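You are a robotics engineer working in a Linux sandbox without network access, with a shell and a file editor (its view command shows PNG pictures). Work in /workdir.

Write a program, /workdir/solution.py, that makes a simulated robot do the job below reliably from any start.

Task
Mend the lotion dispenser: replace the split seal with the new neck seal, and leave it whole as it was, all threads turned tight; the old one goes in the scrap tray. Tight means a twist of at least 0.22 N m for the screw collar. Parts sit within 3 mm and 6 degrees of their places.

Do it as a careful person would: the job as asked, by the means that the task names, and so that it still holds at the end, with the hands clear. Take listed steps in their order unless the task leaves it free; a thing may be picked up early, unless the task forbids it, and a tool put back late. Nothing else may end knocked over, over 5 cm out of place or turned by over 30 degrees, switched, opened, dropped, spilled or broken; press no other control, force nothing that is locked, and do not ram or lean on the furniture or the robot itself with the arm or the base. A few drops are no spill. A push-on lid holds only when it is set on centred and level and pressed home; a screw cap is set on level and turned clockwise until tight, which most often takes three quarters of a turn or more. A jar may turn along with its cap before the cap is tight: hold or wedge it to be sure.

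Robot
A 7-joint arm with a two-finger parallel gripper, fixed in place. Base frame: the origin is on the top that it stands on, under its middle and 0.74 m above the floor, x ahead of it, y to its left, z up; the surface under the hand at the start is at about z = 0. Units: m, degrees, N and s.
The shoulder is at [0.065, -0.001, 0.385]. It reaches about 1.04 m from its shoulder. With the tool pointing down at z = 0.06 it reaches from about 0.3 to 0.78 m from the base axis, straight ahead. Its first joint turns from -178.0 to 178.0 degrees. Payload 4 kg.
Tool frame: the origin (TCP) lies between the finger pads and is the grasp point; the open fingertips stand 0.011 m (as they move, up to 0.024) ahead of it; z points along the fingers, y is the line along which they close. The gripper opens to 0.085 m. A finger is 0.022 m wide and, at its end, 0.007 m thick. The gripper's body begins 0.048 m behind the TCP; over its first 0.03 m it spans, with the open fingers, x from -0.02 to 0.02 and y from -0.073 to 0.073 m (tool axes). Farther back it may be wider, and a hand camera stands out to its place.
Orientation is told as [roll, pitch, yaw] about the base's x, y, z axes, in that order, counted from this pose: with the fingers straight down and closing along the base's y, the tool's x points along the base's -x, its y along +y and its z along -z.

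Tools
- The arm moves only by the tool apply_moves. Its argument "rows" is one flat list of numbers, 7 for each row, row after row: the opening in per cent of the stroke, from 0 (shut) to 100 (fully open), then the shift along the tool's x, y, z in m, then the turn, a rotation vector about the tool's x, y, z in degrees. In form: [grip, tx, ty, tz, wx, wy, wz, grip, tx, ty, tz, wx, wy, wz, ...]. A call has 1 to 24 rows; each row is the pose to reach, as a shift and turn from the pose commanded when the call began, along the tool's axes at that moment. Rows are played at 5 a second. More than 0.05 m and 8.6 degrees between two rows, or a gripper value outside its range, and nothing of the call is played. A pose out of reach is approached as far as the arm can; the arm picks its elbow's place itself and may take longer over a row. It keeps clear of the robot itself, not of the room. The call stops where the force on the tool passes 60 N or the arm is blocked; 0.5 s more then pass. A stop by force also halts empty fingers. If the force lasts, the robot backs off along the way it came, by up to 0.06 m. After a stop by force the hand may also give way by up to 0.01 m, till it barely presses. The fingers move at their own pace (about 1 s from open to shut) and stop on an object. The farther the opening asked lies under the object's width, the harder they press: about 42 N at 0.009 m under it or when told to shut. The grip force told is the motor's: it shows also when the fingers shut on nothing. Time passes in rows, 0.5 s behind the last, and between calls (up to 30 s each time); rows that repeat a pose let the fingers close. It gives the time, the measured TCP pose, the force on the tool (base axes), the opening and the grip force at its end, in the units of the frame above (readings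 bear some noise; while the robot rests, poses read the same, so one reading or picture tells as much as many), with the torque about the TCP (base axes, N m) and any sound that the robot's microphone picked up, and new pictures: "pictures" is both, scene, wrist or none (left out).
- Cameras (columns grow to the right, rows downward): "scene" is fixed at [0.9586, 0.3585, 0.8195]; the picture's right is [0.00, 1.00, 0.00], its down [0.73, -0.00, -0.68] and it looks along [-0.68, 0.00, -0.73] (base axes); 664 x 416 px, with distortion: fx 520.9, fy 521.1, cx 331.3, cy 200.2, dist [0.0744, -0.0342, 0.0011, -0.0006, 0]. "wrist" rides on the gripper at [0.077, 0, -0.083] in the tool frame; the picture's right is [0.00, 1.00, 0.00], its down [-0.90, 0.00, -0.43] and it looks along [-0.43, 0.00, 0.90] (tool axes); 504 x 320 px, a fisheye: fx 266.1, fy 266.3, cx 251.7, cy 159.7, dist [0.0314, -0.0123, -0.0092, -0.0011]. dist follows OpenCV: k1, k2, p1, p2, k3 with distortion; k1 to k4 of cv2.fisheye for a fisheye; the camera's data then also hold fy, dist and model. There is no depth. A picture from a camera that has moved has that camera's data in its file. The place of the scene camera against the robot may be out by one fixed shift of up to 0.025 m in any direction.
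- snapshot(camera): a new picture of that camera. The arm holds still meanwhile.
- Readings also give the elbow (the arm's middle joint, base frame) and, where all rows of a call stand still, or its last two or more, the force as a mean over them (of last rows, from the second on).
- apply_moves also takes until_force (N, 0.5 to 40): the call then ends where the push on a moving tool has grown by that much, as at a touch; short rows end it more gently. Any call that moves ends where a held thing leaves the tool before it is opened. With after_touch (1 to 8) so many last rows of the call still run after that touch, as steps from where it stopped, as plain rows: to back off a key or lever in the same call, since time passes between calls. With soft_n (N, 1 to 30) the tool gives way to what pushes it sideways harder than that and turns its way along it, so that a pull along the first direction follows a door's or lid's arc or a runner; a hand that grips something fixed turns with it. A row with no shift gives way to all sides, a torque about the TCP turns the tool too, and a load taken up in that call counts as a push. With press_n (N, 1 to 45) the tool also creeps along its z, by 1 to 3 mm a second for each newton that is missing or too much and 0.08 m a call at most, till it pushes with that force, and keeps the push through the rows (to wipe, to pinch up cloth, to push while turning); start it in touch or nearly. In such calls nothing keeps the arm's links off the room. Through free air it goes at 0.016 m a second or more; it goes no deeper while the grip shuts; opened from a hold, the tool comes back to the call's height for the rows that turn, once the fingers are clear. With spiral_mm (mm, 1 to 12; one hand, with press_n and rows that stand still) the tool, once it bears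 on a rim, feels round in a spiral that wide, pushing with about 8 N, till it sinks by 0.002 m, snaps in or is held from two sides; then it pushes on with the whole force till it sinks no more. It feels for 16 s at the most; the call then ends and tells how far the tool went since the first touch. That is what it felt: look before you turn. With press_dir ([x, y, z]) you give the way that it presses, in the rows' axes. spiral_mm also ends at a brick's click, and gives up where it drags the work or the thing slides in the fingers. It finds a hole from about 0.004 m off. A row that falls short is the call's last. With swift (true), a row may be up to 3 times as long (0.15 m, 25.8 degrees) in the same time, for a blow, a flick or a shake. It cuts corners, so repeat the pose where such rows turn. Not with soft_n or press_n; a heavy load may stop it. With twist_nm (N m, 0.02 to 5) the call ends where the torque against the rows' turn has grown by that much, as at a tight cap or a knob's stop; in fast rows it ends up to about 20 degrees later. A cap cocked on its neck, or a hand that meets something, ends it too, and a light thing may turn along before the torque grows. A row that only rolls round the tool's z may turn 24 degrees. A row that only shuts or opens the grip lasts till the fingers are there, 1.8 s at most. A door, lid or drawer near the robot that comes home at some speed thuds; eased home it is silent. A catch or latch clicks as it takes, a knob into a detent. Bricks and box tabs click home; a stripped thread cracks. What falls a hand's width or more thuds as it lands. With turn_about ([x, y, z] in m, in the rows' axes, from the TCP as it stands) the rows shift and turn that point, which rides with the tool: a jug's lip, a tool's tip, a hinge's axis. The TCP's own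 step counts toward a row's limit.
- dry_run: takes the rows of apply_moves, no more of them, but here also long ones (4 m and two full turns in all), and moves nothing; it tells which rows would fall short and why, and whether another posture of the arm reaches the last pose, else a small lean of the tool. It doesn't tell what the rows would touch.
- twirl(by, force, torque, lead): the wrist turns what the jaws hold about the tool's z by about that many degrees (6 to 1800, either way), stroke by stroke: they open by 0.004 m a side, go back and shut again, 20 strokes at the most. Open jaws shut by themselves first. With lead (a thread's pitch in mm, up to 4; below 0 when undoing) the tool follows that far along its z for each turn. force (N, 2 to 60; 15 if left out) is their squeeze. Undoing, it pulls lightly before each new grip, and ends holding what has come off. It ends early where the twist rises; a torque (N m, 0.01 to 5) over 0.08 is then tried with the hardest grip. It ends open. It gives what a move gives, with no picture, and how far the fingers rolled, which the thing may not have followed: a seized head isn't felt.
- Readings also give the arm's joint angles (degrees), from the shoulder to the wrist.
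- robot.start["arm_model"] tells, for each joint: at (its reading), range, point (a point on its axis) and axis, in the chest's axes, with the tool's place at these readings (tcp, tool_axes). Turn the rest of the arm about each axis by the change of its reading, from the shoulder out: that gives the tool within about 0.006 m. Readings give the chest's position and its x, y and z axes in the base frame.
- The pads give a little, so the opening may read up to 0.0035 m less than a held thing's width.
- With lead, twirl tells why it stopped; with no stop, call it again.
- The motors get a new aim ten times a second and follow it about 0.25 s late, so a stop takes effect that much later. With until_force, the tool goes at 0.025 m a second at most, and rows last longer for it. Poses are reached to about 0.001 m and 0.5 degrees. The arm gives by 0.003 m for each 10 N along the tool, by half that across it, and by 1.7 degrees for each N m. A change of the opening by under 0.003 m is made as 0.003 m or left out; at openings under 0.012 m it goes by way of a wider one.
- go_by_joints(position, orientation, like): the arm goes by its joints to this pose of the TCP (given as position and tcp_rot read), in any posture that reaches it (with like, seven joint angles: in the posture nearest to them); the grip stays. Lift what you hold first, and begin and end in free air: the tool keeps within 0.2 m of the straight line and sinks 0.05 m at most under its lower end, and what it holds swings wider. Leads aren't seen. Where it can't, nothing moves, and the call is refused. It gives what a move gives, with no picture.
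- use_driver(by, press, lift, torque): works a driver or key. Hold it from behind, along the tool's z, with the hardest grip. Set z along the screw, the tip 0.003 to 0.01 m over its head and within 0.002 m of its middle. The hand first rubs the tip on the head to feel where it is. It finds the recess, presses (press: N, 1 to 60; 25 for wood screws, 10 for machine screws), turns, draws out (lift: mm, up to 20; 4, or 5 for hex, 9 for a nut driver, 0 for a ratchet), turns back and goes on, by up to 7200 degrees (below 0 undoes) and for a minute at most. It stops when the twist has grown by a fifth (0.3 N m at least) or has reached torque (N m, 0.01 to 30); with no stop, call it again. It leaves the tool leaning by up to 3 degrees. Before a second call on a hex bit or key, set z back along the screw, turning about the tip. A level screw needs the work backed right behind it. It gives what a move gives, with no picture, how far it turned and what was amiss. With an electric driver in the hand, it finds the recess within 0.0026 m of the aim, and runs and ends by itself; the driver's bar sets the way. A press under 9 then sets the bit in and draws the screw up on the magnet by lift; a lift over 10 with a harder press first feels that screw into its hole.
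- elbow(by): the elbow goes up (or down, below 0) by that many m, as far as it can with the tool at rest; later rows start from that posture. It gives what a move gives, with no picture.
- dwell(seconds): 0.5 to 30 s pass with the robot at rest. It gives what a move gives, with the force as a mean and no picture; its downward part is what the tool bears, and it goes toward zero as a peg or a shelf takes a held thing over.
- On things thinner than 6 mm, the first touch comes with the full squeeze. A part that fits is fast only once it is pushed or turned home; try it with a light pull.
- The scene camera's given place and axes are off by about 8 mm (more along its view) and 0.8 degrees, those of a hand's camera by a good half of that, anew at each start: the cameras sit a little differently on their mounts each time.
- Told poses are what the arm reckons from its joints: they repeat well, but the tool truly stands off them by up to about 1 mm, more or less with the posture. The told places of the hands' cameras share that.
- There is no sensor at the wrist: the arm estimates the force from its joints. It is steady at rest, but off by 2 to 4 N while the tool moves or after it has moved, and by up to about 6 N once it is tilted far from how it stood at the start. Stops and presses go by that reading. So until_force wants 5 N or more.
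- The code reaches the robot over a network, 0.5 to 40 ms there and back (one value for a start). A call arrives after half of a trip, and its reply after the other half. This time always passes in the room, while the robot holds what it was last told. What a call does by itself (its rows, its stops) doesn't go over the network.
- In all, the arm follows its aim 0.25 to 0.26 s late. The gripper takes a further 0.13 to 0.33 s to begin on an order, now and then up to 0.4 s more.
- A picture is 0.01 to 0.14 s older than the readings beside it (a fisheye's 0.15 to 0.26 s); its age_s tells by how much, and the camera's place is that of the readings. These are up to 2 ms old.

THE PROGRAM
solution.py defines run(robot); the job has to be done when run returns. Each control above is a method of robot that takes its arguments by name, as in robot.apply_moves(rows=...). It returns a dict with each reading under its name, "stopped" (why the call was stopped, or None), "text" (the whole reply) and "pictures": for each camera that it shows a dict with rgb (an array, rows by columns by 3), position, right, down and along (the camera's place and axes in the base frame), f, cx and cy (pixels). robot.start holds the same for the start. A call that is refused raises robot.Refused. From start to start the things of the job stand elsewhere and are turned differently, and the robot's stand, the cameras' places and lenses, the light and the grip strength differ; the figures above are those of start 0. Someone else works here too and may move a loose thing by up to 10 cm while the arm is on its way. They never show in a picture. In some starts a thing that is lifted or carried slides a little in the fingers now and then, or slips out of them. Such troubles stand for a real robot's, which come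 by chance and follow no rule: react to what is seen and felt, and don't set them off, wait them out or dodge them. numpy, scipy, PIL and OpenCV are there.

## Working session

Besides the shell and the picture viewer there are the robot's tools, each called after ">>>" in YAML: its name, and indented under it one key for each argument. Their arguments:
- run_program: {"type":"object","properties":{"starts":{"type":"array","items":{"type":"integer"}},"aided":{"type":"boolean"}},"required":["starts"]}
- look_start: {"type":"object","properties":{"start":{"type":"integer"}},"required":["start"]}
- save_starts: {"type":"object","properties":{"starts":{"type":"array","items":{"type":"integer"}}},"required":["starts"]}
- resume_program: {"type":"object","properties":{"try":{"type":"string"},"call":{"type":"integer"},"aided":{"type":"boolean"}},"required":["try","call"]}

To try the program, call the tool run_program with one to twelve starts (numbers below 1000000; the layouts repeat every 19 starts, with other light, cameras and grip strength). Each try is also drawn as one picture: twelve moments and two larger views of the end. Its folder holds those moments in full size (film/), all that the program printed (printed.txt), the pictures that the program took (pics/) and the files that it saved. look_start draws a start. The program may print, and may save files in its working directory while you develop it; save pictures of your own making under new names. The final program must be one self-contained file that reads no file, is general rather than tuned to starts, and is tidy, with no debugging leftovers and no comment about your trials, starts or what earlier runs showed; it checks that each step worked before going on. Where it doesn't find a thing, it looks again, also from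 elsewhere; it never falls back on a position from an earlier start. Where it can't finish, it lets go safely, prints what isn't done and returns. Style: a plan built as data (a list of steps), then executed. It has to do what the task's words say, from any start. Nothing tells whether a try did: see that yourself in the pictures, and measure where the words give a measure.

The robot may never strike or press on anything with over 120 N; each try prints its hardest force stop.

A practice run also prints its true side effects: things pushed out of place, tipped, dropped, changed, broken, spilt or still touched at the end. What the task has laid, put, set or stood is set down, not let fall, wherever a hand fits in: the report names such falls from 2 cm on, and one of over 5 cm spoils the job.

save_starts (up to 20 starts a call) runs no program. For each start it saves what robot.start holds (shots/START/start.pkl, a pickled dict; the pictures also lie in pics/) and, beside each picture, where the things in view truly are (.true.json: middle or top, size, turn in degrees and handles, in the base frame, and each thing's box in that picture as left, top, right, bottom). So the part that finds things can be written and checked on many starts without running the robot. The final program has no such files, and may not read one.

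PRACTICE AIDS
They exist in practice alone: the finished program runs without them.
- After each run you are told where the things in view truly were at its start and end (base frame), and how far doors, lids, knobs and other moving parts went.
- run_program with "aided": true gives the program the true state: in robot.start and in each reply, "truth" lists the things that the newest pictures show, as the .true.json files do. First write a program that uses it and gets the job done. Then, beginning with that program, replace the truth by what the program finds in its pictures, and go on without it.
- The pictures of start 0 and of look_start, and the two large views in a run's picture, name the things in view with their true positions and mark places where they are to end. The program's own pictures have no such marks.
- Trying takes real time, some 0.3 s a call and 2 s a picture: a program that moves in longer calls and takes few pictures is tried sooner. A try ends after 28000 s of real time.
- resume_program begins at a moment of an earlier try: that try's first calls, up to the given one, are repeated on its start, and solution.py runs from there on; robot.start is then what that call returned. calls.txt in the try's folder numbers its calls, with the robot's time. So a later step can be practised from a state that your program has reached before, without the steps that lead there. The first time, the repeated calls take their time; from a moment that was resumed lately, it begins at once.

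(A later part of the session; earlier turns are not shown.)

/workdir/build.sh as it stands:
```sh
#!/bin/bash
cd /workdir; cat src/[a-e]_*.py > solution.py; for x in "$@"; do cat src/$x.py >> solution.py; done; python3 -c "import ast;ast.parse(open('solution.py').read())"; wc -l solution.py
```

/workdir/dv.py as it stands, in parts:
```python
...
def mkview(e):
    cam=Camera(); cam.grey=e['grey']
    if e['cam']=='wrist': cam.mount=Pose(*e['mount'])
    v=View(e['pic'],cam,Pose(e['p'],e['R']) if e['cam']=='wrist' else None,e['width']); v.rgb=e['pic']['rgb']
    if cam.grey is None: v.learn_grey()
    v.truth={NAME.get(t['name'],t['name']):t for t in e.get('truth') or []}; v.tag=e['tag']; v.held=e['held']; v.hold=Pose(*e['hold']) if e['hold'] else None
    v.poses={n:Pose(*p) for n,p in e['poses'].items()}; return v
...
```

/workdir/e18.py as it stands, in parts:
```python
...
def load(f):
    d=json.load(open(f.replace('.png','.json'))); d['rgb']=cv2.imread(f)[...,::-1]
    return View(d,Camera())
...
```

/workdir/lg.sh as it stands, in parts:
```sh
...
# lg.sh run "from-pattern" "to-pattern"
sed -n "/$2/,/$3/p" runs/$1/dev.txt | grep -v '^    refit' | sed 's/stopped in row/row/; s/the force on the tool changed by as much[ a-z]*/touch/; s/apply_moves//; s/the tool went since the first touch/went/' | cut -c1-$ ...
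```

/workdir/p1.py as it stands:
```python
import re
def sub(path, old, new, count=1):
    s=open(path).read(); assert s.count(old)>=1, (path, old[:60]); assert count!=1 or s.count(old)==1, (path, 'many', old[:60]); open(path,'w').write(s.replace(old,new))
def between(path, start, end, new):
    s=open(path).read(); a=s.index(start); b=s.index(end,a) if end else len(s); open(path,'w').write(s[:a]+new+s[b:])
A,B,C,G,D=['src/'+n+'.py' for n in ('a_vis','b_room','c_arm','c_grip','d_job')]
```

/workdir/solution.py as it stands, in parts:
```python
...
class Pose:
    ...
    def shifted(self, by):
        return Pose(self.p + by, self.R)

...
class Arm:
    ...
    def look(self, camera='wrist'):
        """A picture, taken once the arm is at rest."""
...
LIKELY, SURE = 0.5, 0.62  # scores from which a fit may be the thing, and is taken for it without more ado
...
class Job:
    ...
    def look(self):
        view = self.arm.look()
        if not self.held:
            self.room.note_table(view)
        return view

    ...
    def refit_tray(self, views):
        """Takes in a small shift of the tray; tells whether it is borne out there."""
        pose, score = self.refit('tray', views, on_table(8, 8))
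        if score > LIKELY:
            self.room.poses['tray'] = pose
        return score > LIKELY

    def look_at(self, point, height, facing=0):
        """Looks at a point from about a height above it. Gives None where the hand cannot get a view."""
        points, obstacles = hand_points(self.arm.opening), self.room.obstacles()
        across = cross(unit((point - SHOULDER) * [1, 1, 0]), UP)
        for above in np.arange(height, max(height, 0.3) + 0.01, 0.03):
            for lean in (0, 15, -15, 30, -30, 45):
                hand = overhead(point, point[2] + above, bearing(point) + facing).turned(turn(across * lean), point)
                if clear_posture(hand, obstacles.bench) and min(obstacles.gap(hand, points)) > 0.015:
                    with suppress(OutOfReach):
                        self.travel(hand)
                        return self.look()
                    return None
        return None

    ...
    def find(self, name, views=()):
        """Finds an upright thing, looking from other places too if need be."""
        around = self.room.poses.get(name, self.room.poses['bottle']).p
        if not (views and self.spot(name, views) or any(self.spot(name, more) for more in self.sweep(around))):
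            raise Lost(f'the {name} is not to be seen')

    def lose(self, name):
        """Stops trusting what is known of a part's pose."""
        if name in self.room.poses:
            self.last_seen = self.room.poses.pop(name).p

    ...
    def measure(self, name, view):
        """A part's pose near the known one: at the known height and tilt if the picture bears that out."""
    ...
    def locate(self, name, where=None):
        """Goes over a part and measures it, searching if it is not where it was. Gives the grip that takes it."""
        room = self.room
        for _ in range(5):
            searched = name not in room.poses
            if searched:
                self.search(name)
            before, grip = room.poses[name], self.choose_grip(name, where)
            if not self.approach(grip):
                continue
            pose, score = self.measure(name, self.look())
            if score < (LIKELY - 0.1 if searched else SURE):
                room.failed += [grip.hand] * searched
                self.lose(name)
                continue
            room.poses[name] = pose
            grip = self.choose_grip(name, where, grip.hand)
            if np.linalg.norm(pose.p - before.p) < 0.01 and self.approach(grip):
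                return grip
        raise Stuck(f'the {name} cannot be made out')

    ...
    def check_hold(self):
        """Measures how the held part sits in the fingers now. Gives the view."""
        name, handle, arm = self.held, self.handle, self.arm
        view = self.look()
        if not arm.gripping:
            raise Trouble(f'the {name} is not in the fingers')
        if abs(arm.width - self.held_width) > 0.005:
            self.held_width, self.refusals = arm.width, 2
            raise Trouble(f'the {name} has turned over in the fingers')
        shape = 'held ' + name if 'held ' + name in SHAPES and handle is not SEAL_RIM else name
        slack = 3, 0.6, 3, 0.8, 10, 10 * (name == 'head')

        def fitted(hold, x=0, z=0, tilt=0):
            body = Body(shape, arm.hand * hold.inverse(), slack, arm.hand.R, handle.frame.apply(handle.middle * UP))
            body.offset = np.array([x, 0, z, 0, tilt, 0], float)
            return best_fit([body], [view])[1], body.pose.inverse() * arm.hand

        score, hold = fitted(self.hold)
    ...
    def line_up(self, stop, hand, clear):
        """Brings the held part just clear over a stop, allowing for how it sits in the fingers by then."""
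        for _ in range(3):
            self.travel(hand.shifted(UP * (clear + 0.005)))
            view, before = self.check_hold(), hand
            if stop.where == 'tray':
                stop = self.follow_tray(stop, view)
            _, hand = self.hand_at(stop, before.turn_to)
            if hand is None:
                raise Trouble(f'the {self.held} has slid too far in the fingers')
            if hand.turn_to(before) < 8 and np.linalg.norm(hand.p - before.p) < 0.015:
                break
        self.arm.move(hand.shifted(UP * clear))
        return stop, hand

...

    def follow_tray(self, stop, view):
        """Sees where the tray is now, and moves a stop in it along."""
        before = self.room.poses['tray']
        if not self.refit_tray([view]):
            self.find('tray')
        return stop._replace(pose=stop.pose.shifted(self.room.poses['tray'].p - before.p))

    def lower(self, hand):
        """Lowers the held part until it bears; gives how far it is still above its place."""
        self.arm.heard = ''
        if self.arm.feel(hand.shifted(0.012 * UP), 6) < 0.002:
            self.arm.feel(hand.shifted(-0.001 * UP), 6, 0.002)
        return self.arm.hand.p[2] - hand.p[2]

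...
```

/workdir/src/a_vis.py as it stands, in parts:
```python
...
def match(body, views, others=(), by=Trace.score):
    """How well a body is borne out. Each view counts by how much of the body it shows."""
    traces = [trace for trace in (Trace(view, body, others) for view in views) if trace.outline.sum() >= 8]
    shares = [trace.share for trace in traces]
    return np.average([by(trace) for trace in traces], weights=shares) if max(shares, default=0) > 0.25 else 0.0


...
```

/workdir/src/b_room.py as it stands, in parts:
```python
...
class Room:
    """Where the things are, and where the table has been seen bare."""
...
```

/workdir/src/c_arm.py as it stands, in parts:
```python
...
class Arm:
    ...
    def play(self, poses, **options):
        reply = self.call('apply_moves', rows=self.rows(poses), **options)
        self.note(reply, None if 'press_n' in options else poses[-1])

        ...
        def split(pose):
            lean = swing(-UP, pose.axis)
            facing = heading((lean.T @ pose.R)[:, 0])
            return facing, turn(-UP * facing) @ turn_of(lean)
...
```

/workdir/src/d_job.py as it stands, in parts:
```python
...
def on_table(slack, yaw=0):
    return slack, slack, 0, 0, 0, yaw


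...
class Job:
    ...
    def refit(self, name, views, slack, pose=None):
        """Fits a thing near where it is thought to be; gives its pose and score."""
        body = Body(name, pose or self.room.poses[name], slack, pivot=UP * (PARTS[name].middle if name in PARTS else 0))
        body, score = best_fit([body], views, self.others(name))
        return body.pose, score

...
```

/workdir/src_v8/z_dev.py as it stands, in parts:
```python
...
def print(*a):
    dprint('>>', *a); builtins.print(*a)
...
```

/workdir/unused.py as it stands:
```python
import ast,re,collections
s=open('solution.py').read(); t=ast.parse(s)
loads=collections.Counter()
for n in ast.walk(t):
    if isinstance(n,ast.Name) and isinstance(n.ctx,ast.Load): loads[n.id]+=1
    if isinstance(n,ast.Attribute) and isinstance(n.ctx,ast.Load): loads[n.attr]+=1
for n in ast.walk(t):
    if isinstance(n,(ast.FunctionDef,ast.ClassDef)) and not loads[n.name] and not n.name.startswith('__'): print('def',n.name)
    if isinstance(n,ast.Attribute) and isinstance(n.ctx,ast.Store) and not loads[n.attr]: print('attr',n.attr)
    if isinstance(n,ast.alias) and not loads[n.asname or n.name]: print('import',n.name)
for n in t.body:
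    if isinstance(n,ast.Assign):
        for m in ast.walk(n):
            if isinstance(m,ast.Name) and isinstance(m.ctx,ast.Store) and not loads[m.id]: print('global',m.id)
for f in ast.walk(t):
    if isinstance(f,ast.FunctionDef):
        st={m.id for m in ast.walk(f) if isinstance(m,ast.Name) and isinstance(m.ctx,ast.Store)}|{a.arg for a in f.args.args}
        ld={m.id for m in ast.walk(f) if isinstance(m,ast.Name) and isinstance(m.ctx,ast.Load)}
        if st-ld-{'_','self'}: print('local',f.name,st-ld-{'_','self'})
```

>>> run_program:
  starts: [246,256,257,258,259,260,261,262,263,264]
  aided: true

```text
start 246: the program ran to its end; ended at 1072 s after 503 calls; force stops 0; side effects: none; picture: runs/047_start246/film.png
truly, at the start (base frame, m): neck seal middle [0.689, 0.256, 0.008], turned 52.0 degrees; lotion pump middle [0.55, 0.21, 0.12], turned 0.0 degrees; screw collar middle [0.55, 0.21, 0.135], turned 0.0 degrees; pump head middle [0.57, 0.21, 0.189], turned 0.0 degrees; scrap top [0.759, 0.129, 0.004], turned 56.0 degrees
truly, at the end (base frame, m): lotion pump middle [0.552, 0.209, 0.119], turned 32.0 degrees; screw collar middle [0.551, 0.209, 0.135], turned -155.0 degrees; pump head middle [0.571, 0.209, 0.189], turned 1.0 degrees; split seal middle [0.753, 0.099, 0.012], turned 77.0 degrees; scrap top [0.759, 0.129, 0.004], turned 56.0 degrees; bulk lotion bottle middle [0.551, 0.209, 0.069], turned 0.0 degrees; scrap tray middle [0.759, 0.129, 0.011], turned 56.0 degrees; dispenser leaflet middle [0.864, 0.421, 0.133], turned -5.0 degrees
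  collar: injected drop
  pump: injected drop
  old seal: injected drop
  old seal: the hand cannot get at the old seal
  old seal: the hand cannot get at the old seal
The dispenser is mended.

start 256: the program ran to its end; ended at 1488 s after 828 calls; force stops 0; side effects: none; picture: runs/047_start256/film.png
truly, at the start (base frame, m): neck seal middle [0.285, 0.628, 0.008], turned -98.0 degrees; lotion pump middle [0.17, 0.537, 0.12], turned 45.0 degrees; screw collar middle [0.17, 0.537, 0.135], turned 45.0 degrees; pump head middle [0.184, 0.551, 0.189], turned 45.0 degrees; scrap top [0.428, 0.663, 0.004], turned 71.0 degrees; bulk lotion bottle middle [0.17, 0.537, 0.069], turned 45.0 degrees
truly, at the end (base frame, m): lotion pump middle [0.169, 0.537, 0.119], turned -86.0 degrees; screw collar middle [0.17, 0.537, 0.135], turned 167.0 degrees; pump head middle [0.183, 0.551, 0.189], turned 45.0 degrees; split seal middle [0.428, 0.664, 0.012], turned -2.0 degrees; scrap top [0.428, 0.664, 0.004], turned 71.0 degrees; bulk lotion bottle middle [0.17, 0.537, 0.069], turned 46.0 degrees; scrap tray middle [0.428, 0.664, 0.011], turned 71.0 degrees
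  head: injected drop
  collar: injected drop
  pump: injected drop
  new seal: injected drop
  pump: injected drop
  head: injected drop
The dispenser is mended.

start 257: the program ran to its end; ended at 635 s after 281 calls; force stops 0; side effects: none; picture: runs/047_start257/film.png
truly, at the start (base frame, m): neck seal middle [0.532, -0.077, 0.008], turned -34.0 degrees; lotion pump middle [0.45, 0.11, 0.12], turned 0.0 degrees; screw collar middle [0.45, 0.11, 0.135], turned 0.0 degrees; pump head middle [0.47, 0.11, 0.189], turned 0.0 degrees; scrap top [0.729, 0.105, 0.004], turned 23.0 degrees; bulk lotion bottle middle [0.45, 0.11, 0.069], turned 0.0 degrees; scrap tray middle [0.729, 0.105, 0.011], turned 23.0 degrees
truly, at the end (base frame, m): neck seal middle [0.532, -0.077, 0.008], turned -34.0 degrees; lotion pump middle [0.45, 0.11, 0.12], turned 2.0 degrees; screw collar middle [0.128, -0.058, 0.027], turned 13.0 degrees; pump head middle [0.64, 0.027, 0.011], turned 17.0 degrees; split seal middle [0.45, 0.11, 0.135], turned 2.0 degrees; scrap top [0.729, 0.105, 0.004], turned 23.0 degrees; bulk lotion bottle middle [0.45, 0.11, 0.069], turned 2.0 degrees
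  head: injected drop
  collar: injected drop
  collar: the hand cannot get at the collar
  collar: the hand cannot get at the collar
Stopped: the hand cannot get at the collar. Not done: unscrew the collar; lift the pump into its stand; put the split seal in the scrap tray; look at the open neck; fit the new seal; put the pump back; set the collar on; turn the collar tight; look at the stem; press the head on.

start 258: the program ran to its end; ended at 936 s after 509 calls; force stops 0; side effects: lp seal on the floor; picture: runs/047_start258/film.png
truly, at the start (base frame, m): neck seal middle [0.623, 0.035, 0.008], turned -124.0 degrees; lotion pump middle [0.5, 0.16, 0.12], turned 0.0 degrees; screw collar middle [0.5, 0.16, 0.135], turned 0.0 degrees; pump head middle [0.52, 0.16, 0.189], turned 0.0 degrees; scrap top [0.735, 0.157, 0.004], turned -136.0 degrees; bulk lotion bottle middle [0.5, 0.16, 0.069], turned 0.0 degrees
truly, at the end (base frame, m): neck seal middle [-0.157, -1.509, -0.718], turned -130.0 degrees; lotion pump middle [0.339, 0.16, 0.079], turned -112.0 degrees; screw collar middle [0.36, 0.295, 0.014], turned -156.0 degrees; pump head middle [0.464, 0.328, 0.011], turned 39.0 degrees; split seal middle [0.736, 0.157, 0.012], turned -20.0 degrees; scrap top [0.735, 0.157, 0.004], turned -136.0 degrees; bulk lotion bottle middle [0.5, 0.16, 0.069], turned 0.0 degrees; dispenser leaflet middle [0.781, 0.43, 0.133], turned 5.0 degrees
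  head: injected drop
  pump: injected drop
  new seal: injected drop
Stopped: the new seal is not to be seen. Not done: fit the new seal; put the pump back; set the collar on; turn the collar tight; look at the stem; press the head on.

start 259: the program ran to its end; ended at 1045 s after 514 calls; force stops 0; side effects: none; picture: runs/047_start259/film.png
truly, at the start (base frame, m): neck seal middle [0.457, 0.565, 0.008], turned -15.0 degrees; lotion pump middle [0.24, 0.537, 0.12], turned 45.0 degrees; screw collar middle [0.24, 0.537, 0.135], turned 45.0 degrees; pump head middle [0.254, 0.551, 0.189], turned 45.0 degrees; scrap top [0.367, 0.662, 0.004], turned 37.0 degrees
truly, at the end (base frame, m): lotion pump middle [0.24, 0.536, 0.119], turned 45.0 degrees; screw collar middle [0.24, 0.537, 0.135], turned 146.0 degrees; pump head middle [0.254, 0.551, 0.189], turned 46.0 degrees; split seal middle [0.367, 0.664, 0.012], turned 55.0 degrees; scrap top [0.367, 0.662, 0.004], turned 37.0 degrees; bulk lotion bottle middle [0.24, 0.537, 0.069], turned 46.0 degrees; scrap tray middle [0.367, 0.662, 0.011], turned 37.0 degrees; dispenser leaflet middle [0.224, 0.819, 0.133], turned 53.0 degrees
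  old seal: injected drop
  collar: injected drop
The dispenser is mended.

start 260: the program ran to its end; ended at 997 s after 487 calls; force stops 0; side effects: none; picture: runs/047_start260/film.png
truly, at the start (base frame, m): neck seal middle [0.504, -0.105, 0.008], turned 111.0 degrees; lotion pump middle [0.45, 0.01, 0.12], turned 0.0 degrees; screw collar middle [0.45, 0.01, 0.135], turned 0.0 degrees; pump head middle [0.47, 0.01, 0.189], turned 0.0 degrees; scrap top [0.606, 0.025, 0.004], turned 77.0 degrees; bulk lotion bottle middle [0.45, 0.01, 0.069], turned 0.0 degrees
truly, at the end (base frame, m): lotion pump middle [0.45, 0.009, 0.119], turned -129.0 degrees; screw collar middle [0.45, 0.009, 0.135], turned 114.0 degrees; pump head middle [0.47, 0.009, 0.189], turned 0.0 degrees; split seal middle [0.607, 0.025, 0.012], turned 1.0 degrees; scrap top [0.605, 0.025, 0.004], turned 77.0 degrees; bulk lotion bottle middle [0.45, 0.009, 0.069], turned 0.0 degrees; scrap tray middle [0.605, 0.025, 0.011], turned 77.0 degrees; dispenser leaflet middle [0.749, 0.223, 0.133], turned 1.0 degrees
  pump: injected drop
  head: injected drop
The dispenser is mended.

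start 261: the program ran to its end; ended at 1432 s after 757 calls; force stops 0; side effects: none; picture: runs/047_start261/film.png
truly, at the start (base frame, m): neck seal middle [0.574, -0.028, 0.008], turned -119.0 degrees; lotion pump middle [0.45, 0.06, 0.12], turned 0.0 degrees; screw collar middle [0.45, 0.06, 0.135], turned 0.0 degrees; pump head middle [0.47, 0.06, 0.189], turned 0.0 degrees; scrap top [0.683, 0.094, 0.004], turned 163.0 degrees; bulk lotion bottle middle [0.45, 0.06, 0.069], turned 0.0 degrees
truly, at the end (base frame, m): lotion pump middle [0.45, 0.059, 0.119], turned 110.0 degrees; screw collar middle [0.45, 0.059, 0.135], turned 14.0 degrees; pump head middle [0.469, 0.058, 0.189], turned -2.0 degrees; split seal middle [0.686, 0.095, 0.012], turned 29.0 degrees; scrap top [0.683, 0.094, 0.004], turned 163.0 degrees; bulk lotion bottle middle [0.45, 0.059, 0.069], turned 1.0 degrees; scrap tray middle [0.683, 0.094, 0.011], turned 163.0 degrees
  collar: injected drop
  pump: injected drop
  new seal: injected drop
  pump: injected drop
  collar: injected drop
  head: injected drop
  head: the spout points another way than before
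The dispenser is mended.

start 262: the program ran to its end; ended at 595 s after 314 calls; force stops 0; side effects: none; picture: runs/047_start262/film.png
truly, at the start (base frame, m): neck seal middle [0.625, -0.01, 0.008], turned -2.0 degrees; lotion pump middle [0.45, 0.01, 0.12], turned 0.0 degrees; screw collar middle [0.45, 0.01, 0.135], turned 0.0 degrees; pump head middle [0.47, 0.01, 0.189], turned 0.0 degrees; scrap top [0.652, -0.134, 0.004], turned 18.0 degrees; dispenser leaflet middle [0.732, 0.268, 0.133], turned -10.0 degrees; bulk lotion bottle middle [0.45, 0.01, 0.069], turned 0.0 degrees
truly, at the end (base frame, m): lotion pump middle [0.45, 0.009, 0.119], turned 2.0 degrees; screw collar middle [0.451, 0.009, 0.135], turned 117.0 degrees; pump head middle [0.47, 0.01, 0.189], turned 1.0 degrees; split seal middle [0.655, -0.136, 0.012], turned -44.0 degrees; scrap top [0.652, -0.134, 0.004], turned 18.0 degrees; bulk lotion bottle middle [0.451, 0.009, 0.069], turned 1.0 degrees; scrap tray middle [0.652, -0.134, 0.011], turned 18.0 degrees
  head: injected drop
The dispenser is mended.

start 263: the program ran to its end; ended at 900 s after 452 calls; force stops 0; side effects: none; picture: runs/047_start263/film.png
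truly, at the start (base frame, m): neck seal middle [0.548, 0.047, 0.008], turned -24.0 degrees; lotion pump middle [0.4, 0.11, 0.12], turned 0.0 degrees; screw collar middle [0.4, 0.11, 0.135], turned 0.0 degrees; pump head middle [0.42, 0.11, 0.189], turned 0.0 degrees; scrap top [0.591, -0.074, 0.004], turned 63.0 degrees; bulk lotion bottle middle [0.4, 0.11, 0.069], turned 0.0 degrees; dispenser leaflet middle [0.599, 0.34, 0.133], turned 7.0 degrees
truly, at the end (base frame, m): lotion pump middle [0.4, 0.11, 0.119], turned 120.0 degrees; screw collar middle [0.4, 0.11, 0.135], turned -75.0 degrees; pump head middle [0.419, 0.11, 0.189], turned 0.0 degrees; split seal middle [0.595, -0.074, 0.012], turned -25.0 degrees; scrap top [0.591, -0.074, 0.004], turned 63.0 degrees; bulk lotion bottle middle [0.4, 0.11, 0.069], turned 1.0 degrees; dispenser leaflet middle [0.599, 0.34, 0.133], turned 7.0 degrees; scrap tray middle [0.591, -0.074, 0.011], turned 63.0 degrees
  collar: injected drop
  pump: injected drop
  new seal: injected drop
The dispenser is mended.

start 264: the program ran to its end; ended at 1116 s after 645 calls; force stops 0; side effects: none; picture: runs/047_start264/film.png
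truly, at the start (base frame, m): neck seal middle [0.36, 0.509, 0.008], turned -130.0 degrees; lotion pump middle [0.311, 0.396, 0.12], turned 45.0 degrees; screw collar middle [0.311, 0.396, 0.135], turned 45.0 degrees; pump head middle [0.325, 0.41, 0.189], turned 45.0 degrees; scrap top [0.498, 0.551, 0.004], turned -41.0 degrees; bulk lotion bottle middle [0.311, 0.396, 0.069], turned 45.0 degrees
truly, at the end (base frame, m): lotion pump middle [0.312, 0.396, 0.119], turned 48.0 degrees; screw collar middle [0.312, 0.396, 0.135], turned -120.0 degrees; pump head middle [0.325, 0.41, 0.189], turned 46.0 degrees; split seal middle [0.499, 0.552, 0.012], turned 40.0 degrees; scrap top [0.498, 0.552, 0.004], turned -41.0 degrees; bulk lotion bottle middle [0.312, 0.396, 0.069], turned 46.0 degrees; scrap tray middle [0.498, 0.552, 0.011], turned -41.0 degrees; dispenser leaflet middle [0.374, 0.752, 0.133], turned 39.0 degrees
  head: injected drop
  collar: injected drop
  new seal: injected drop
The dispenser is mended.
```

```bash
cd /workdir; grep -l CRASH runs/047_*/dev.txt; cp -r src src_v9; ./build.sh z_dev
```

```text
2026 solution.py
```

>>> run_program:
  starts: [342,343,344,345,346,347,348,349,350,351,352,353]

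```text
start 342: the program ran to its end; ended at 565 s after 294 calls; force stops 0; side effects: none; picture: runs/048_start342/film.png
truly, at the start (base frame, m): neck seal middle [0.49, 0.397, 0.008], turned -154.0 degrees; lotion pump middle [0.311, 0.325, 0.12], turned 45.0 degrees; screw collar middle [0.311, 0.325, 0.135], turned 45.0 degrees; pump head middle [0.325, 0.339, 0.189], turned 45.0 degrees; scrap top [0.538, 0.505, 0.004], turned 62.0 degrees; bulk lotion bottle middle [0.311, 0.325, 0.069], turned 45.0 degrees; dispenser leaflet middle [0.29, 0.618, 0.133], turned 39.0 degrees
truly, at the end (base frame, m): lotion pump middle [0.312, 0.324, 0.119], turned 44.0 degrees; screw collar middle [0.312, 0.325, 0.135], turned 170.0 degrees; pump head middle [0.326, 0.338, 0.189], turned 44.0 degrees; split seal middle [0.54, 0.506, 0.012], turned 52.0 degrees; scrap top [0.538, 0.505, 0.004], turned 62.0 degrees; bulk lotion bottle middle [0.312, 0.325, 0.069], turned 45.0 degrees; dispenser leaflet middle [0.29, 0.618, 0.133], turned 39.0 degrees; scrap tray middle [0.538, 0.505, 0.011], turned 62.0 degrees
  old seal: it has slipped out of the fingers
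The dispenser is mended.

start 343: the program ran to its end; ended at 586 s after 296 calls; force stops 0; side effects: none; picture: runs/048_start343/film.png
truly, at the start (base frame, m): neck seal middle [0.588, 0.044, 0.008], turned 134.0 degrees; lotion pump middle [0.5, 0.16, 0.12], turned 0.0 degrees; screw collar middle [0.5, 0.16, 0.135], turned 0.0 degrees; pump head middle [0.52, 0.16, 0.189], turned 0.0 degrees; scrap top [0.749, 0.117, 0.004], turned 9.0 degrees; bulk lotion bottle middle [0.5, 0.16, 0.069], turned 0.0 degrees
truly, at the end (base frame, m): lotion pump middle [0.5, 0.16, 0.119], turned 11.0 degrees; screw collar middle [0.5, 0.16, 0.135], turned 130.0 degrees; pump head middle [0.519, 0.159, 0.189], turned -2.0 degrees; split seal middle [0.752, 0.115, 0.012], turned -69.0 degrees; scrap top [0.749, 0.117, 0.004], turned 9.0 degrees; bulk lotion bottle middle [0.5, 0.16, 0.069], turned -2.0 degrees; scrap tray middle [0.749, 0.117, 0.011], turned 9.0 degrees; dispenser leaflet middle [0.729, 0.42, 0.133], turned 13.0 degrees
  pump: it has slipped out of the fingers
The dispenser is mended.

start 344: the program ran to its end; ended at 499 s after 272 calls; force stops 0; side effects: none; picture: runs/048_start344/film.png
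truly, at the start (base frame, m): neck seal middle [0.523, 0.449, 0.008], turned 7.0 degrees; lotion pump middle [0.382, 0.396, 0.12], turned 45.0 degrees; screw collar middle [0.382, 0.396, 0.135], turned 45.0 degrees; pump head middle [0.396, 0.41, 0.189], turned 45.0 degrees; scrap top [0.534, 0.631, 0.004], turned 34.0 degrees
truly, at the end (base frame, m): lotion pump middle [0.382, 0.397, 0.119], turned 44.0 degrees; screw collar middle [0.382, 0.396, 0.135], turned 173.0 degrees; pump head middle [0.396, 0.411, 0.189], turned 45.0 degrees; split seal middle [0.535, 0.633, 0.012], turned 60.0 degrees; scrap top [0.534, 0.631, 0.004], turned 34.0 degrees; bulk lotion bottle middle [0.382, 0.396, 0.069], turned 44.0 degrees; dispenser leaflet middle [0.305, 0.739, 0.133], turned 41.0 degrees; scrap tray middle [0.534, 0.631, 0.011], turned 34.0 degrees
The dispenser is mended.

start 345: the program ran to its end; ended at 562 s after 304 calls; force stops 0; side effects: none; picture: runs/048_start345/film.png
truly, at the start (base frame, m): neck seal middle [0.5, 0.387, 0.008], turned -167.0 degrees; lotion pump middle [0.311, 0.396, 0.12], turned 45.0 degrees; screw collar middle [0.311, 0.396, 0.135], turned 45.0 degrees; pump head middle [0.325, 0.41, 0.189], turned 45.0 degrees; scrap top [0.407, 0.55, 0.004], turned 60.0 degrees
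truly, at the end (base frame, m): lotion pump middle [0.311, 0.395, 0.119], turned 46.0 degrees; screw collar middle [0.312, 0.396, 0.135], turned -106.0 degrees; pump head middle [0.325, 0.409, 0.189], turned 45.0 degrees; split seal middle [0.408, 0.551, 0.012], turned -14.0 degrees; scrap top [0.407, 0.55, 0.004], turned 60.0 degrees; bulk lotion bottle middle [0.312, 0.396, 0.069], turned 45.0 degrees; scrap tray middle [0.407, 0.55, 0.011], turned 60.0 degrees
  collar: it has slipped out of the fingers
The dispenser is mended.

start 346: the program ran to its end; ended at 507 s after 263 calls; force stops 0; side effects: none; picture: runs/048_start346/film.png
truly, at the start (base frame, m): neck seal middle [0.511, -0.112, 0.008], turned 65.0 degrees; lotion pump middle [0.45, 0.11, 0.12], turned 0.0 degrees; screw collar middle [0.45, 0.11, 0.135], turned 0.0 degrees; pump head middle [0.47, 0.11, 0.189], turned 0.0 degrees; scrap top [0.715, 0.195, 0.004], turned 30.0 degrees; bulk lotion bottle middle [0.45, 0.11, 0.069], turned 0.0 degrees; dispenser leaflet middle [0.674, 0.423, 0.133], turned -3.0 degrees
truly, at the end (base frame, m): lotion pump middle [0.45, 0.109, 0.119], turned 5.0 degrees; screw collar middle [0.451, 0.109, 0.135], turned 131.0 degrees; pump head middle [0.47, 0.108, 0.189], turned -1.0 degrees; split seal middle [0.717, 0.197, 0.012], turned 16.0 degrees; scrap top [0.715, 0.196, 0.004], turned 31.0 degrees; bulk lotion bottle middle [0.451, 0.109, 0.069], turned 0.0 degrees; scrap tray middle [0.715, 0.196, 0.011], turned 31.0 degrees
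The dispenser is mended.

start 347: the program ran to its end; ended at 493 s after 262 calls; force stops 0; side effects: none; picture: runs/048_start347/film.png
truly, at the start (base frame, m): neck seal middle [0.329, 0.662, 0.008], turned 50.0 degrees; lotion pump middle [0.24, 0.467, 0.12], turned 45.0 degrees; screw collar middle [0.24, 0.467, 0.135], turned 45.0 degrees; pump head middle [0.254, 0.481, 0.189], turned 45.0 degrees; scrap top [0.494, 0.578, 0.004], turned 42.0 degrees; bulk lotion bottle middle [0.24, 0.467, 0.069], turned 45.0 degrees
truly, at the end (base frame, m): lotion pump middle [0.241, 0.466, 0.119], turned 43.0 degrees; screw collar middle [0.241, 0.467, 0.135], turned 176.0 degrees; pump head middle [0.255, 0.48, 0.189], turned 44.0 degrees; split seal middle [0.497, 0.579, 0.012], turned 26.0 degrees; scrap top [0.495, 0.578, 0.004], turned 42.0 degrees; bulk lotion bottle middle [0.241, 0.467, 0.069], turned 45.0 degrees; scrap tray middle [0.495, 0.578, 0.011], turned 42.0 degrees; dispenser leaflet middle [0.202, 0.821, 0.133], turned 49.0 degrees
The dispenser is mended.

start 348: the program ran to its end; ended at 561 s after 297 calls; force stops 0; side effects: none; picture: runs/048_start348/film.png
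truly, at the start (base frame, m): neck seal middle [0.577, -0.072, 0.008], turned 110.0 degrees; lotion pump middle [0.45, 0.01, 0.12], turned 0.0 degrees; screw collar middle [0.45, 0.01, 0.135], turned 0.0 degrees; pump head middle [0.47, 0.01, 0.189], turned 0.0 degrees; scrap top [0.677, -0.061, 0.004], turned 98.0 degrees
truly, at the end (base frame, m): lotion pump middle [0.449, 0.01, 0.119], turned 2.0 degrees; screw collar middle [0.45, 0.01, 0.135], turned 130.0 degrees; pump head middle [0.469, 0.01, 0.189], turned 2.0 degrees; split seal middle [0.68, -0.062, 0.012], turned -7.0 degrees; scrap top [0.677, -0.061, 0.004], turned 98.0 degrees; bulk lotion bottle middle [0.45, 0.01, 0.069], turned 2.0 degrees; scrap tray middle [0.677, -0.061, 0.011], turned 98.0 degrees; dispenser leaflet middle [0.716, 0.263, 0.133], turned -4.0 degrees
  collar: the fingers have not got the collar as they should
The dispenser is mended.

start 349: the program ran to its end; ended at 502 s after 262 calls; force stops 0; side effects: none; picture: runs/048_start349/film.png
truly, at the start (base frame, m): neck seal middle [0.577, -0.088, 0.008], turned 32.0 degrees; lotion pump middle [0.45, 0.06, 0.12], turned 0.0 degrees; screw collar middle [0.45, 0.06, 0.135], turned 0.0 degrees; pump head middle [0.47, 0.06, 0.189], turned 0.0 degrees; scrap top [0.682, 0.072, 0.004], turned -44.0 degrees; dispenser leaflet middle [0.638, 0.348, 0.133], turned 1.0 degrees; bulk lotion bottle middle [0.45, 0.06, 0.069], turned 0.0 degrees
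truly, at the end (base frame, m): lotion pump middle [0.45, 0.059, 0.119], turned -2.0 degrees; screw collar middle [0.45, 0.059, 0.135], turned 125.0 degrees; pump head middle [0.469, 0.059, 0.189], turned -1.0 degrees; split seal middle [0.684, 0.072, 0.012], turned -3.0 degrees; scrap top [0.682, 0.072, 0.004], turned -44.0 degrees; bulk lotion bottle middle [0.45, 0.059, 0.069], turned -1.0 degrees; scrap tray middle [0.682, 0.072, 0.011], turned -44.0 degrees; dispenser leaflet middle [0.638, 0.348, 0.133], turned 1.0 degrees
The dispenser is mended.

start 350: the program ran to its end; ended at 497 s after 262 calls; force stops 0; side effects: none; picture: runs/048_start350/film.png
truly, at the start (base frame, m): neck seal middle [0.543, -0.022, 0.008], turned -74.0 degrees; lotion pump middle [0.4, 0.11, 0.12], turned 0.0 degrees; screw collar middle [0.4, 0.11, 0.135], turned 0.0 degrees; pump head middle [0.42, 0.11, 0.189], turned 0.0 degrees; scrap top [0.669, 0.127, 0.004], turned -176.0 degrees; bulk lotion bottle middle [0.4, 0.11, 0.069], turned 0.0 degrees
truly, at the end (base frame, m): lotion pump middle [0.399, 0.109, 0.119], turned 0.0 degrees; screw collar middle [0.4, 0.11, 0.135], turned 129.0 degrees; pump head middle [0.419, 0.109, 0.189], turned -1.0 degrees; split seal middle [0.67, 0.129, 0.012], turned 42.0 degrees; scrap top [0.669, 0.127, 0.004], turned -176.0 degrees; bulk lotion bottle middle [0.4, 0.11, 0.069], turned 0.0 degrees; scrap tray middle [0.669, 0.127, 0.011], turned -176.0 degrees
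The dispenser is mended.

start 351: the program ran to its end; ended at 521 s after 273 calls; force stops 0; side effects: none; picture: runs/048_start351/film.png
truly, at the start (base frame, m): neck seal middle [0.285, 0.628, 0.008], turned -98.0 degrees; lotion pump middle [0.17, 0.537, 0.12], turned 45.0 degrees; screw collar middle [0.17, 0.537, 0.135], turned 45.0 degrees; pump head middle [0.184, 0.551, 0.189], turned 45.0 degrees; scrap top [0.428, 0.663, 0.004], turned 71.0 degrees; bulk lotion bottle middle [0.17, 0.537, 0.069], turned 45.0 degrees
truly, at the end (base frame, m): lotion pump middle [0.169, 0.537, 0.119], turned 47.0 degrees; screw collar middle [0.17, 0.538, 0.135], turned 177.0 degrees; pump head middle [0.183, 0.551, 0.189], turned 46.0 degrees; split seal middle [0.428, 0.666, 0.012], turned 42.0 degrees; scrap top [0.428, 0.663, 0.004], turned 71.0 degrees; bulk lotion bottle middle [0.17, 0.538, 0.069], turned 47.0 degrees; scrap tray middle [0.428, 0.663, 0.011], turned 71.0 degrees
The dispenser is mended.

start 352: the program ran to its end; ended at 515 s after 267 calls; force stops 0; side effects: none; picture: runs/048_start352/film.png
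truly, at the start (base frame, m): neck seal middle [0.532, -0.077, 0.008], turned -34.0 degrees; lotion pump middle [0.45, 0.11, 0.12], turned 0.0 degrees; screw collar middle [0.45, 0.11, 0.135], turned 0.0 degrees; pump head middle [0.47, 0.11, 0.189], turned 0.0 degrees; scrap top [0.729, 0.106, 0.004], turned 23.0 degrees; bulk lotion bottle middle [0.45, 0.11, 0.069], turned 0.0 degrees
truly, at the end (base frame, m): lotion pump middle [0.449, 0.109, 0.119], turned -1.0 degrees; screw collar middle [0.45, 0.109, 0.135], turned 129.0 degrees; pump head middle [0.469, 0.109, 0.189], turned -1.0 degrees; split seal middle [0.732, 0.104, 0.012], turned -51.0 degrees; scrap top [0.729, 0.106, 0.004], turned 23.0 degrees; bulk lotion bottle middle [0.45, 0.109, 0.069], turned -1.0 degrees; dispenser leaflet middle [0.673, 0.324, 0.133], turned -2.0 degrees; scrap tray middle [0.729, 0.106, 0.011], turned 23.0 degrees
The dispenser is mended.

start 353: the program ran to its end; ended at 497 s after 264 calls; force stops 0; side effects: none; picture: runs/048_start353/film.png
truly, at the start (base frame, m): neck seal middle [0.623, 0.035, 0.008], turned -124.0 degrees; lotion pump middle [0.5, 0.16, 0.12], turned 0.0 degrees; screw collar middle [0.5, 0.16, 0.135], turned 0.0 degrees; pump head middle [0.52, 0.16, 0.189], turned 0.0 degrees; scrap top [0.735, 0.157, 0.004], turned -136.0 degrees; bulk lotion bottle middle [0.5, 0.16, 0.069], turned 0.0 degrees
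truly, at the end (base frame, m): lotion pump middle [0.5, 0.159, 0.119], turned 1.0 degrees; screw collar middle [0.5, 0.159, 0.135], turned 132.0 degrees; pump head middle [0.519, 0.159, 0.189], turned 0.0 degrees; split seal middle [0.736, 0.157, 0.012], turned -22.0 degrees; scrap top [0.735, 0.157, 0.004], turned -136.0 degrees; bulk lotion bottle middle [0.5, 0.159, 0.069], turned 1.0 degrees; scrap tray middle [0.735, 0.157, 0.011], turned -136.0 degrees
The dispenser is mended.
```

```bash
cd /workdir; for r in 342 343 345 348; do echo "--- $r"; grep -v '^    refit' runs/048_start$r/dev.txt | grep -B5 -A7 '^>>   ' | sed 's/stopped in row/row/; s/the force on the tool changed by as much[ a-z]*/touch/; s/apply_moves//' | cut -c1-190; done
```

```text
--- 342
== put the split seal in the scrap tray #95 t=211.4
    choose_grip old seal w45 lean 0D roll -0 strain 0 at [311.0, 325.0, 157.0]
    measure [18] old seal 0.94 [311.2, 324.8, 127.0] 
    choose_grip old seal w45 lean 0D roll -0 strain 0 at [311.0, 325.0, 157.0]
    #104 227.6  row 5: the held thing left the tool; the commande {} [0.3114, 0.3249, 0.173] [3.0, 1.8, -1.2] 0.0391
>>   old seal: it has slipped out of the fingers
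    recover #108 held None [312.0, 325.0, 218.0]
    inspect [24] #130 old seal True [311.3, 324.7, 127.0] tilt 0 
    choose_grip old seal w45 lean 0D roll 0 strain 0 at [311.0, 325.0, 157.0]
    measure [25] old seal 0.93 [311.4, 324.5, 127.0] 
    choose_grip old seal w45 lean 0D roll 0 strain 0 at [311.0, 325.0, 157.0]
    check_hold [26] old seal in hand [-0.9, 0.1, 29.9] [-0.5, 0.8, -0.1] sc 0.90 w 0.0405 f 3.0 
    choose_stop tray tilt 0 lean 1U roll 15 strain 5 at [539.0, 505.0, 34.0]
--- 343
== put the pump back #150 t=278.8
    choose_grip pump w22 lean 0D roll 0 strain 0 at [339.0, 162.0, 135.0]
    measure [27] pump 0.79 [338.9, 161.4, 102.0] 
    choose_grip pump w22 lean 0D roll 0 strain 0 at [339.0, 161.0, 135.0]
    #160 293.1  row 5: the held thing left the tool; the commande {} [0.3388, 0.161, 0.2516] [-1.6, 0.9, -0.4] 0.0
>>   pump: it has slipped out of the fingers
    recover #165 held None [339.0, 161.0, 297.0]
    inspect [33] #187 pump True [340.0, 161.4, 102.0] tilt 0 
    choose_grip pump w22 lean 0U roll 0 strain 0 at [340.0, 161.0, 135.0]
    measure [34] pump 0.76 [340.3, 161.2, 102.0] 
    choose_grip pump w22 lean 0U roll 0 strain 0 at [340.0, 161.0, 135.0]
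    check_hold [35] pump in hand [-0.2, -0.6, 33.0] [-0.2, -0.3, 0.1] sc 0.64 w 0.0216 f 32.8 
    choose_stop bottle tilt 0 lean 0D roll -0 strain 0 at [499.0, 160.0, 176.0]
--- 345
    measure [31] collar 0.76 [429.8, 280.5, 0.0] 
    choose_grip collar w56 lean 0D roll 0 strain 0 at [430.0, 281.0, 29.0]
    check_hold [32] collar in hand [-0.2, -0.2, 29.0] [-0.1, 0.5, 0.1] sc 0.78 w 0.0547 f 32.4 
    choose_stop bottle tilt 0 lean 0U roll -0 strain 0 at [312.0, 396.0, 157.0]
    #188 324.4  row 7: the held thing left the tool; the commande {} [0.3743, 0.335, 0.1669] [-0.1, -1.8, -1.7] 0.0
>>   collar: it has slipped out of the fingers
    recover #193 held None [374.0, 335.0, 212.0]
    inspect [38] #217 collar True [389.7, 320.8, 0.0] tilt 0 
    choose_grip collar w56 lean 0U roll -75 strain 5 at [390.0, 321.0, 29.0]
    measure [39] collar 0.81 [389.8, 321.0, 0.0] 
    choose_grip collar w56 lean 0U roll -75 strain 5 at [390.0, 321.0, 29.0]
    check_hold [40] collar in hand [1.4, -0.4, 27.6] [-0.2, -0.7, 0.0] sc 0.85 w 0.056 f 32.3 
    choose_stop bottle tilt 0 lean 1D roll -0 strain 0 at [311.0, 395.0, 155.0]
--- 348
    measure [30] pump 0.83 [449.6, 10.2, 143.0] 
== set the collar on #178 t=322.9
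    choose_grip collar w56 lean 0D roll -0 strain 0 at [365.0, -155.0, 29.0]
    measure [31] collar 0.79 [365.1, -155.1, 0.0] 
    choose_grip collar w56 lean 0D roll 0 strain 0 at [365.0, -155.0, 29.0]
>>   collar: the fingers have not got the collar as they should
    recover #190 held None [365.0, -154.0, 75.0]
    inspect [37] #212 collar True [301.6, -106.3, 0.0] tilt 0 
    choose_grip collar w56 lean 5D roll -0 strain 2 at [302.0, -107.0, 29.0]
    measure [38] collar 0.83 [301.5, -106.4, 0.0] 
    choose_grip collar w56 lean 5D roll 0 strain 2 at [302.0, -107.0, 29.0]
    check_hold [39] collar in hand [1.9, -0.6, 28.1] [-0.1, -4.4, -0.3] sc 0.83 w 0.0556 f 30.1 
    choose_stop bottle tilt 0 lean 4D roll -0 strain 0 at [450.0, 10.0, 156.0]
```

```bash
cd /workdir; cat > e56.py <<'E'
import glob,re
for f in sorted(glob.glob('runs/0[234][0-9]_*/dev.txt')):
    L=[l for l in open(f) if not l.startswith('    refit') or 'refit tray' in l]
    step=''
    for i,l in enumerate(L):
        if l.startswith('=='): step=l[3:].split(' #')[0]; start=i
        m=re.match(r'    measure \[\d+\] (.+?) (\d\.\d\d) (\[.*?\])',l)
        if m and i-start==2 and (float(m[2])<0.4 or 'have not got' in ''.join(L[i:i+4])):
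            nxt=next((x for x in L[i:i+12] if 'inspect' in x and 'True' in x),'')
            print(f[5:-8],step,'|',m[1],m[2],m[3],'->',nxt.split('True')[-1][:34].strip())
        if 'refit tray' in l and float(l.split()[2])<0.5: print(f[5:-8],step,l.strip())
E
python3 e56.py
```

```text
020_start107 press the head on | head 0.00 [365.4, 408.4, 0.0] -> [300.0, 384.3, -0.4] tilt 0
023_start203 set the collar on | collar 0.00 [388.2, -154.4, 0.0] -> [488.1, -165.9, 0.0] tilt 0 err [
033_start300 set the collar on | collar 0.00 [347.0, -185.7, 0.0] -> [312.1, -234.2, 0.0] tilt 0
033_start302 fit the new seal | new seal 0.00 [357.6, 510.0, 0.0] -> [445.0, 487.6, 0.0] tilt 0
033_start303 fit the new seal | new seal 0.00 [691.3, 255.7, 0.0] -> [773.1, 277.6, 0.0] tilt 0
034_start306 fit the new seal | new seal 0.00 [526.8, 449.2, 0.0] -> [575.5, 428.8, 0.0] tilt 0
035_start219 fit the new seal | new seal 0.00 [532.2, -78.7, 0.0] -> [515.8, -170.4, 0.0] tilt 0 err [
036_start326 press the head on | head 0.00 [433.3, 270.6, 0.0] -> [392.6, 319.9, 0.0] tilt 0
037_start218 fit the new seal | new seal 0.95 [284.9, 628.1, 0.0] -> [301.4, 682.3, 0.0] tilt 0 err [0
037_start224 unscrew the collar | collar 0.00 [449.8, 8.9, 121.0] -> 
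037_start225 set the collar on | collar 0.79 [620.1, 144.4, 0.0] -> [666.4, 122.8, 0.0] tilt 0 err [0
044_start243 press the head on | head 0.00 [451.4, -149.8, 0.0] -> [477.0, -197.7, 0.0] tilt 0 err [
046_start246 put the split seal in the scrap tray refit tray 0.34 [759.1, 135.4, 0.0] tilt 0.0 yaw 57.4
047_start260 fit the new seal | new seal 0.00 [504.4, -106.4, 0.0] -> [504.8, -155.9, 0.0] tilt 0 err [
047_start264 fit the new seal | new seal 0.00 [360.4, 509.3, 0.0] -> [448.9, 466.9, 0.0] tilt 0 err [-
048_start348 set the collar on | collar 0.79 [365.1, -155.1, 0.0] -> [301.6, -106.3, 0.0] tilt 0
```

```bash
cd /workdir; cat > e57.py <<'E'
from dv import *
out=[]
for d in sorted(glob.glob('runs/04[578]_*/log.pkl')):
    L=pickle.load(open(d,'rb'))
    for e in L:
        if e['tag'].startswith('old seal') and e['tag'].endswith('check_place'):
            v=mkview(e); job=Job.__new__(Job); job.room=Room(); job.held=None; job.room.poses=dict(v.poses)
            p,s=job.refit('tray',[v],on_table(8,8)); out.append(f"{s:.2f}/{np.linalg.norm(p.p-v.poses['tray'].p)*1000:.1f}")
print(' '.join(out))
E
python3 e57.py
```

```text
0.97/0.1 1.00/0.3 0.92/1.4 0.66/1.0 0.68/0.1 0.99/0.4 0.60/0.8 0.75/0.9 0.62/0.4 0.76/0.2 0.60/0.4 0.99/0.1 0.99/1.2 0.98/0.9 1.00/0.1 0.73/0.5 0.77/0.4 0.88/0.2 0.76/0.4 0.60/0.2 0.70/0.2 0.98/0.2 0.99/0.4 0.64/0.4 0.71/0.8 1.00/1.1 0.73/0.3 0.70/0.4 0.99/0.3 0.99/0.2 0.88/0.4 0.99/0.3
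```

```bash
cd /workdir; cat > p24.py <<'E'
from p1 import *
sub(D,"""    def look_at(self, point, height, facing=0):""","""    def see_tray(self, view):
        \"\"\"Makes sure of where the tray is now; gives how far it has moved.\"\"\"
        before = self.room.poses['tray']
        if not self.refit_tray([view]):
            self.find('tray')
        return self.room.poses['tray'].p - before.p

    def look_at(self, point, height, facing=0):""")
between(D,"    def follow_tray(self, stop, view):","    def lower(self","")
sub(D,"                stop = self.follow_tray(stop, view)\n","                stop = stop._replace(pose=stop.pose.shifted(self.see_tray(view)))\n")
sub(D,"""        pose, score = self.measure(name, self.look())
        if score < SURE:
            self.lose(name)
""","""        view = self.look()
        pose, score = self.measure(name, view)
        if where == 'tray':
            self.see_tray(view)
        if score < SURE:
            self.lose(name)
""")
E
python3 p24.py; ./build.sh; python3 unused.py; awk 'length>120' solution.py | wc -l; grep -n "#" solution.py | grep -v "# -----" | cut -c1-170; sed -n '/    def check_place/,/    def keep_at/p' solution.py
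```

```text
1951 solution.py
def run
0
212:# The directions of each part that may point up when it rests on a level top.
508:# Colours that an upright thing shows (weight above 0) or does not show (below 0) around its axis.
625:# The bench's wall runs along on the left, seen from the stand toward the nest, and carries a shelf.
631:# How a fallen part may rest: on what level, at which heights it then shows, and which of its directions may point up.
658:        self.blocked, self.failed, self.bumps = [], [], []  # spots, grips and places of the hand that gave trouble
786:DOWN = np.diag([1.0, -1.0, -1.0])  # fingers down, camera on the +x side
1036:# A place to grip a part by: a stretch of a frame's z axis, the middle of a plain grip on it and the height of the TCP
1037:# in that grip; the part's width there, the opening that clears it and the opening that holds it.
1052:# Other handles, by which a part can at least be laid elsewhere.
1067:# The ways in which a part rests on the table, the best first. For each, its tilt there and then the tilts from which
1068:# it tips into that rest by itself.
1073:# A pose in which a part may be let go: on what, how far the hand may lean there, how far above it the part may be,
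1074:# and what choosing it costs.
1076:# A hold is the hand's pose in the frame of the part that it has. Holds are many of them, as arrays.
1206:# Heights at which the parts sit on the bottle, and how far above that they are clear of it.
1209:ON_RIM = {'pump': 0.0025, 'collar': 0.0025, 'head': 0.0112}  # a part that bears higher than this has missed its way in
1212:ASKEW = (0, 15, -15, 25, -25)  # in a tight spot the closing fingers may turn a part square by so much
1214:TWISTS = (-20, -15, -10, -5, 5, 10, 15, 20)  # turns of the head to try, as a fit does not find them by itself
1215:LIKELY, SURE = 0.5, 0.62  # scores from which a fit may be the thing, and is taken for it without more ado
1229:        self.handle = PARTS['head']  # the handle that the fingers last went for
1230:        self.held = None  # the part in the hand
1231:        self.hold = self.first_hold = None  # the hand's pose in that part's frame, now and when it was taken
1232:        self.spout_turn = 0.0  # the spout's first direction, against the bottle's
1233:        self.last_seen = None  # where to begin looking for a part that is lost
1234:        self.held_width = None  # how wide it is between the fingers
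1235:        self.refusals = 0  # how often the held part has not gone to its goal
    def check_place(self, name, where):
        """Sees that a part that was let go stands in its place."""
        place = self.room.poses[name]
        if where == 'bottle' and name == 'new seal':
            self.press(name, 0.030, SEATS[name] + 0.016, 12)
        elif where == 'bottle' and name == 'head':
            self.press(name, 0.0, SEATS[name] + 0.022, 25)
        view = self.look()
        pose, score = self.measure(name, view)
        if where == 'tray':
            self.see_tray(view)
        if score < SURE:
            self.lose(name)
            self.search(name)
            pose = self.room.poses[name]
        self.room.poses[name] = pose
        if where == 'tray':
            if self.room.is_scrapped(name):
                return
            raise Trouble(f'the {name} is not in the tray')
        off = pose.p - place.p
        if np.linalg.norm(off[:2]) > (0.03 if where == 'table' else 0.004):
            raise Trouble(f'the {name} is not where it was put')
        if angle_between(pose.axis, place.axis) > 5 or abs(off[2]) > 0.003:
            raise Trouble(f'the {name} does not sit level in its place')
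        if name == 'head' and where == 'bottle' and abs(wrap(pose.yaw - place.yaw)) > 3.5:
            raise Trouble('the spout points another way than before')

    def recover(self, name, trouble):
        """After trouble: lets things come to rest, and frees the hand unless it still has the part."""
        arm = self.arm
        if isinstance(trouble, Blocked):
            self.room.bumps.append(arm.hand.apply(hand_points(arm.opening)[:, :3]))
        elif isinstance(trouble, OutOfReach):
            with suppress(OutOfReach):
                arm.lift_elbow()
        arm.wait(3)
        if self.held and arm.gripping:
            self.refusals += 1
            return
        self.held, self.last_seen = None, arm.hand.p
        self.lose(name)
        arm.jaws(max(arm.opening, self.handle.open))
        with suppress(OutOfReach):
            arm.follow(arm.aim.shifted(-APPROACH * arm.aim.axis), 0.02)

    def keep_at(self, name, attempt):
```

```bash
cd /workdir; cp -r src src_v10; ./build.sh; cp solution.py final_v10.py; grep -c "open(\|pickle\|truth\|dprint" solution.py
```

```text
1951 solution.py
0
```

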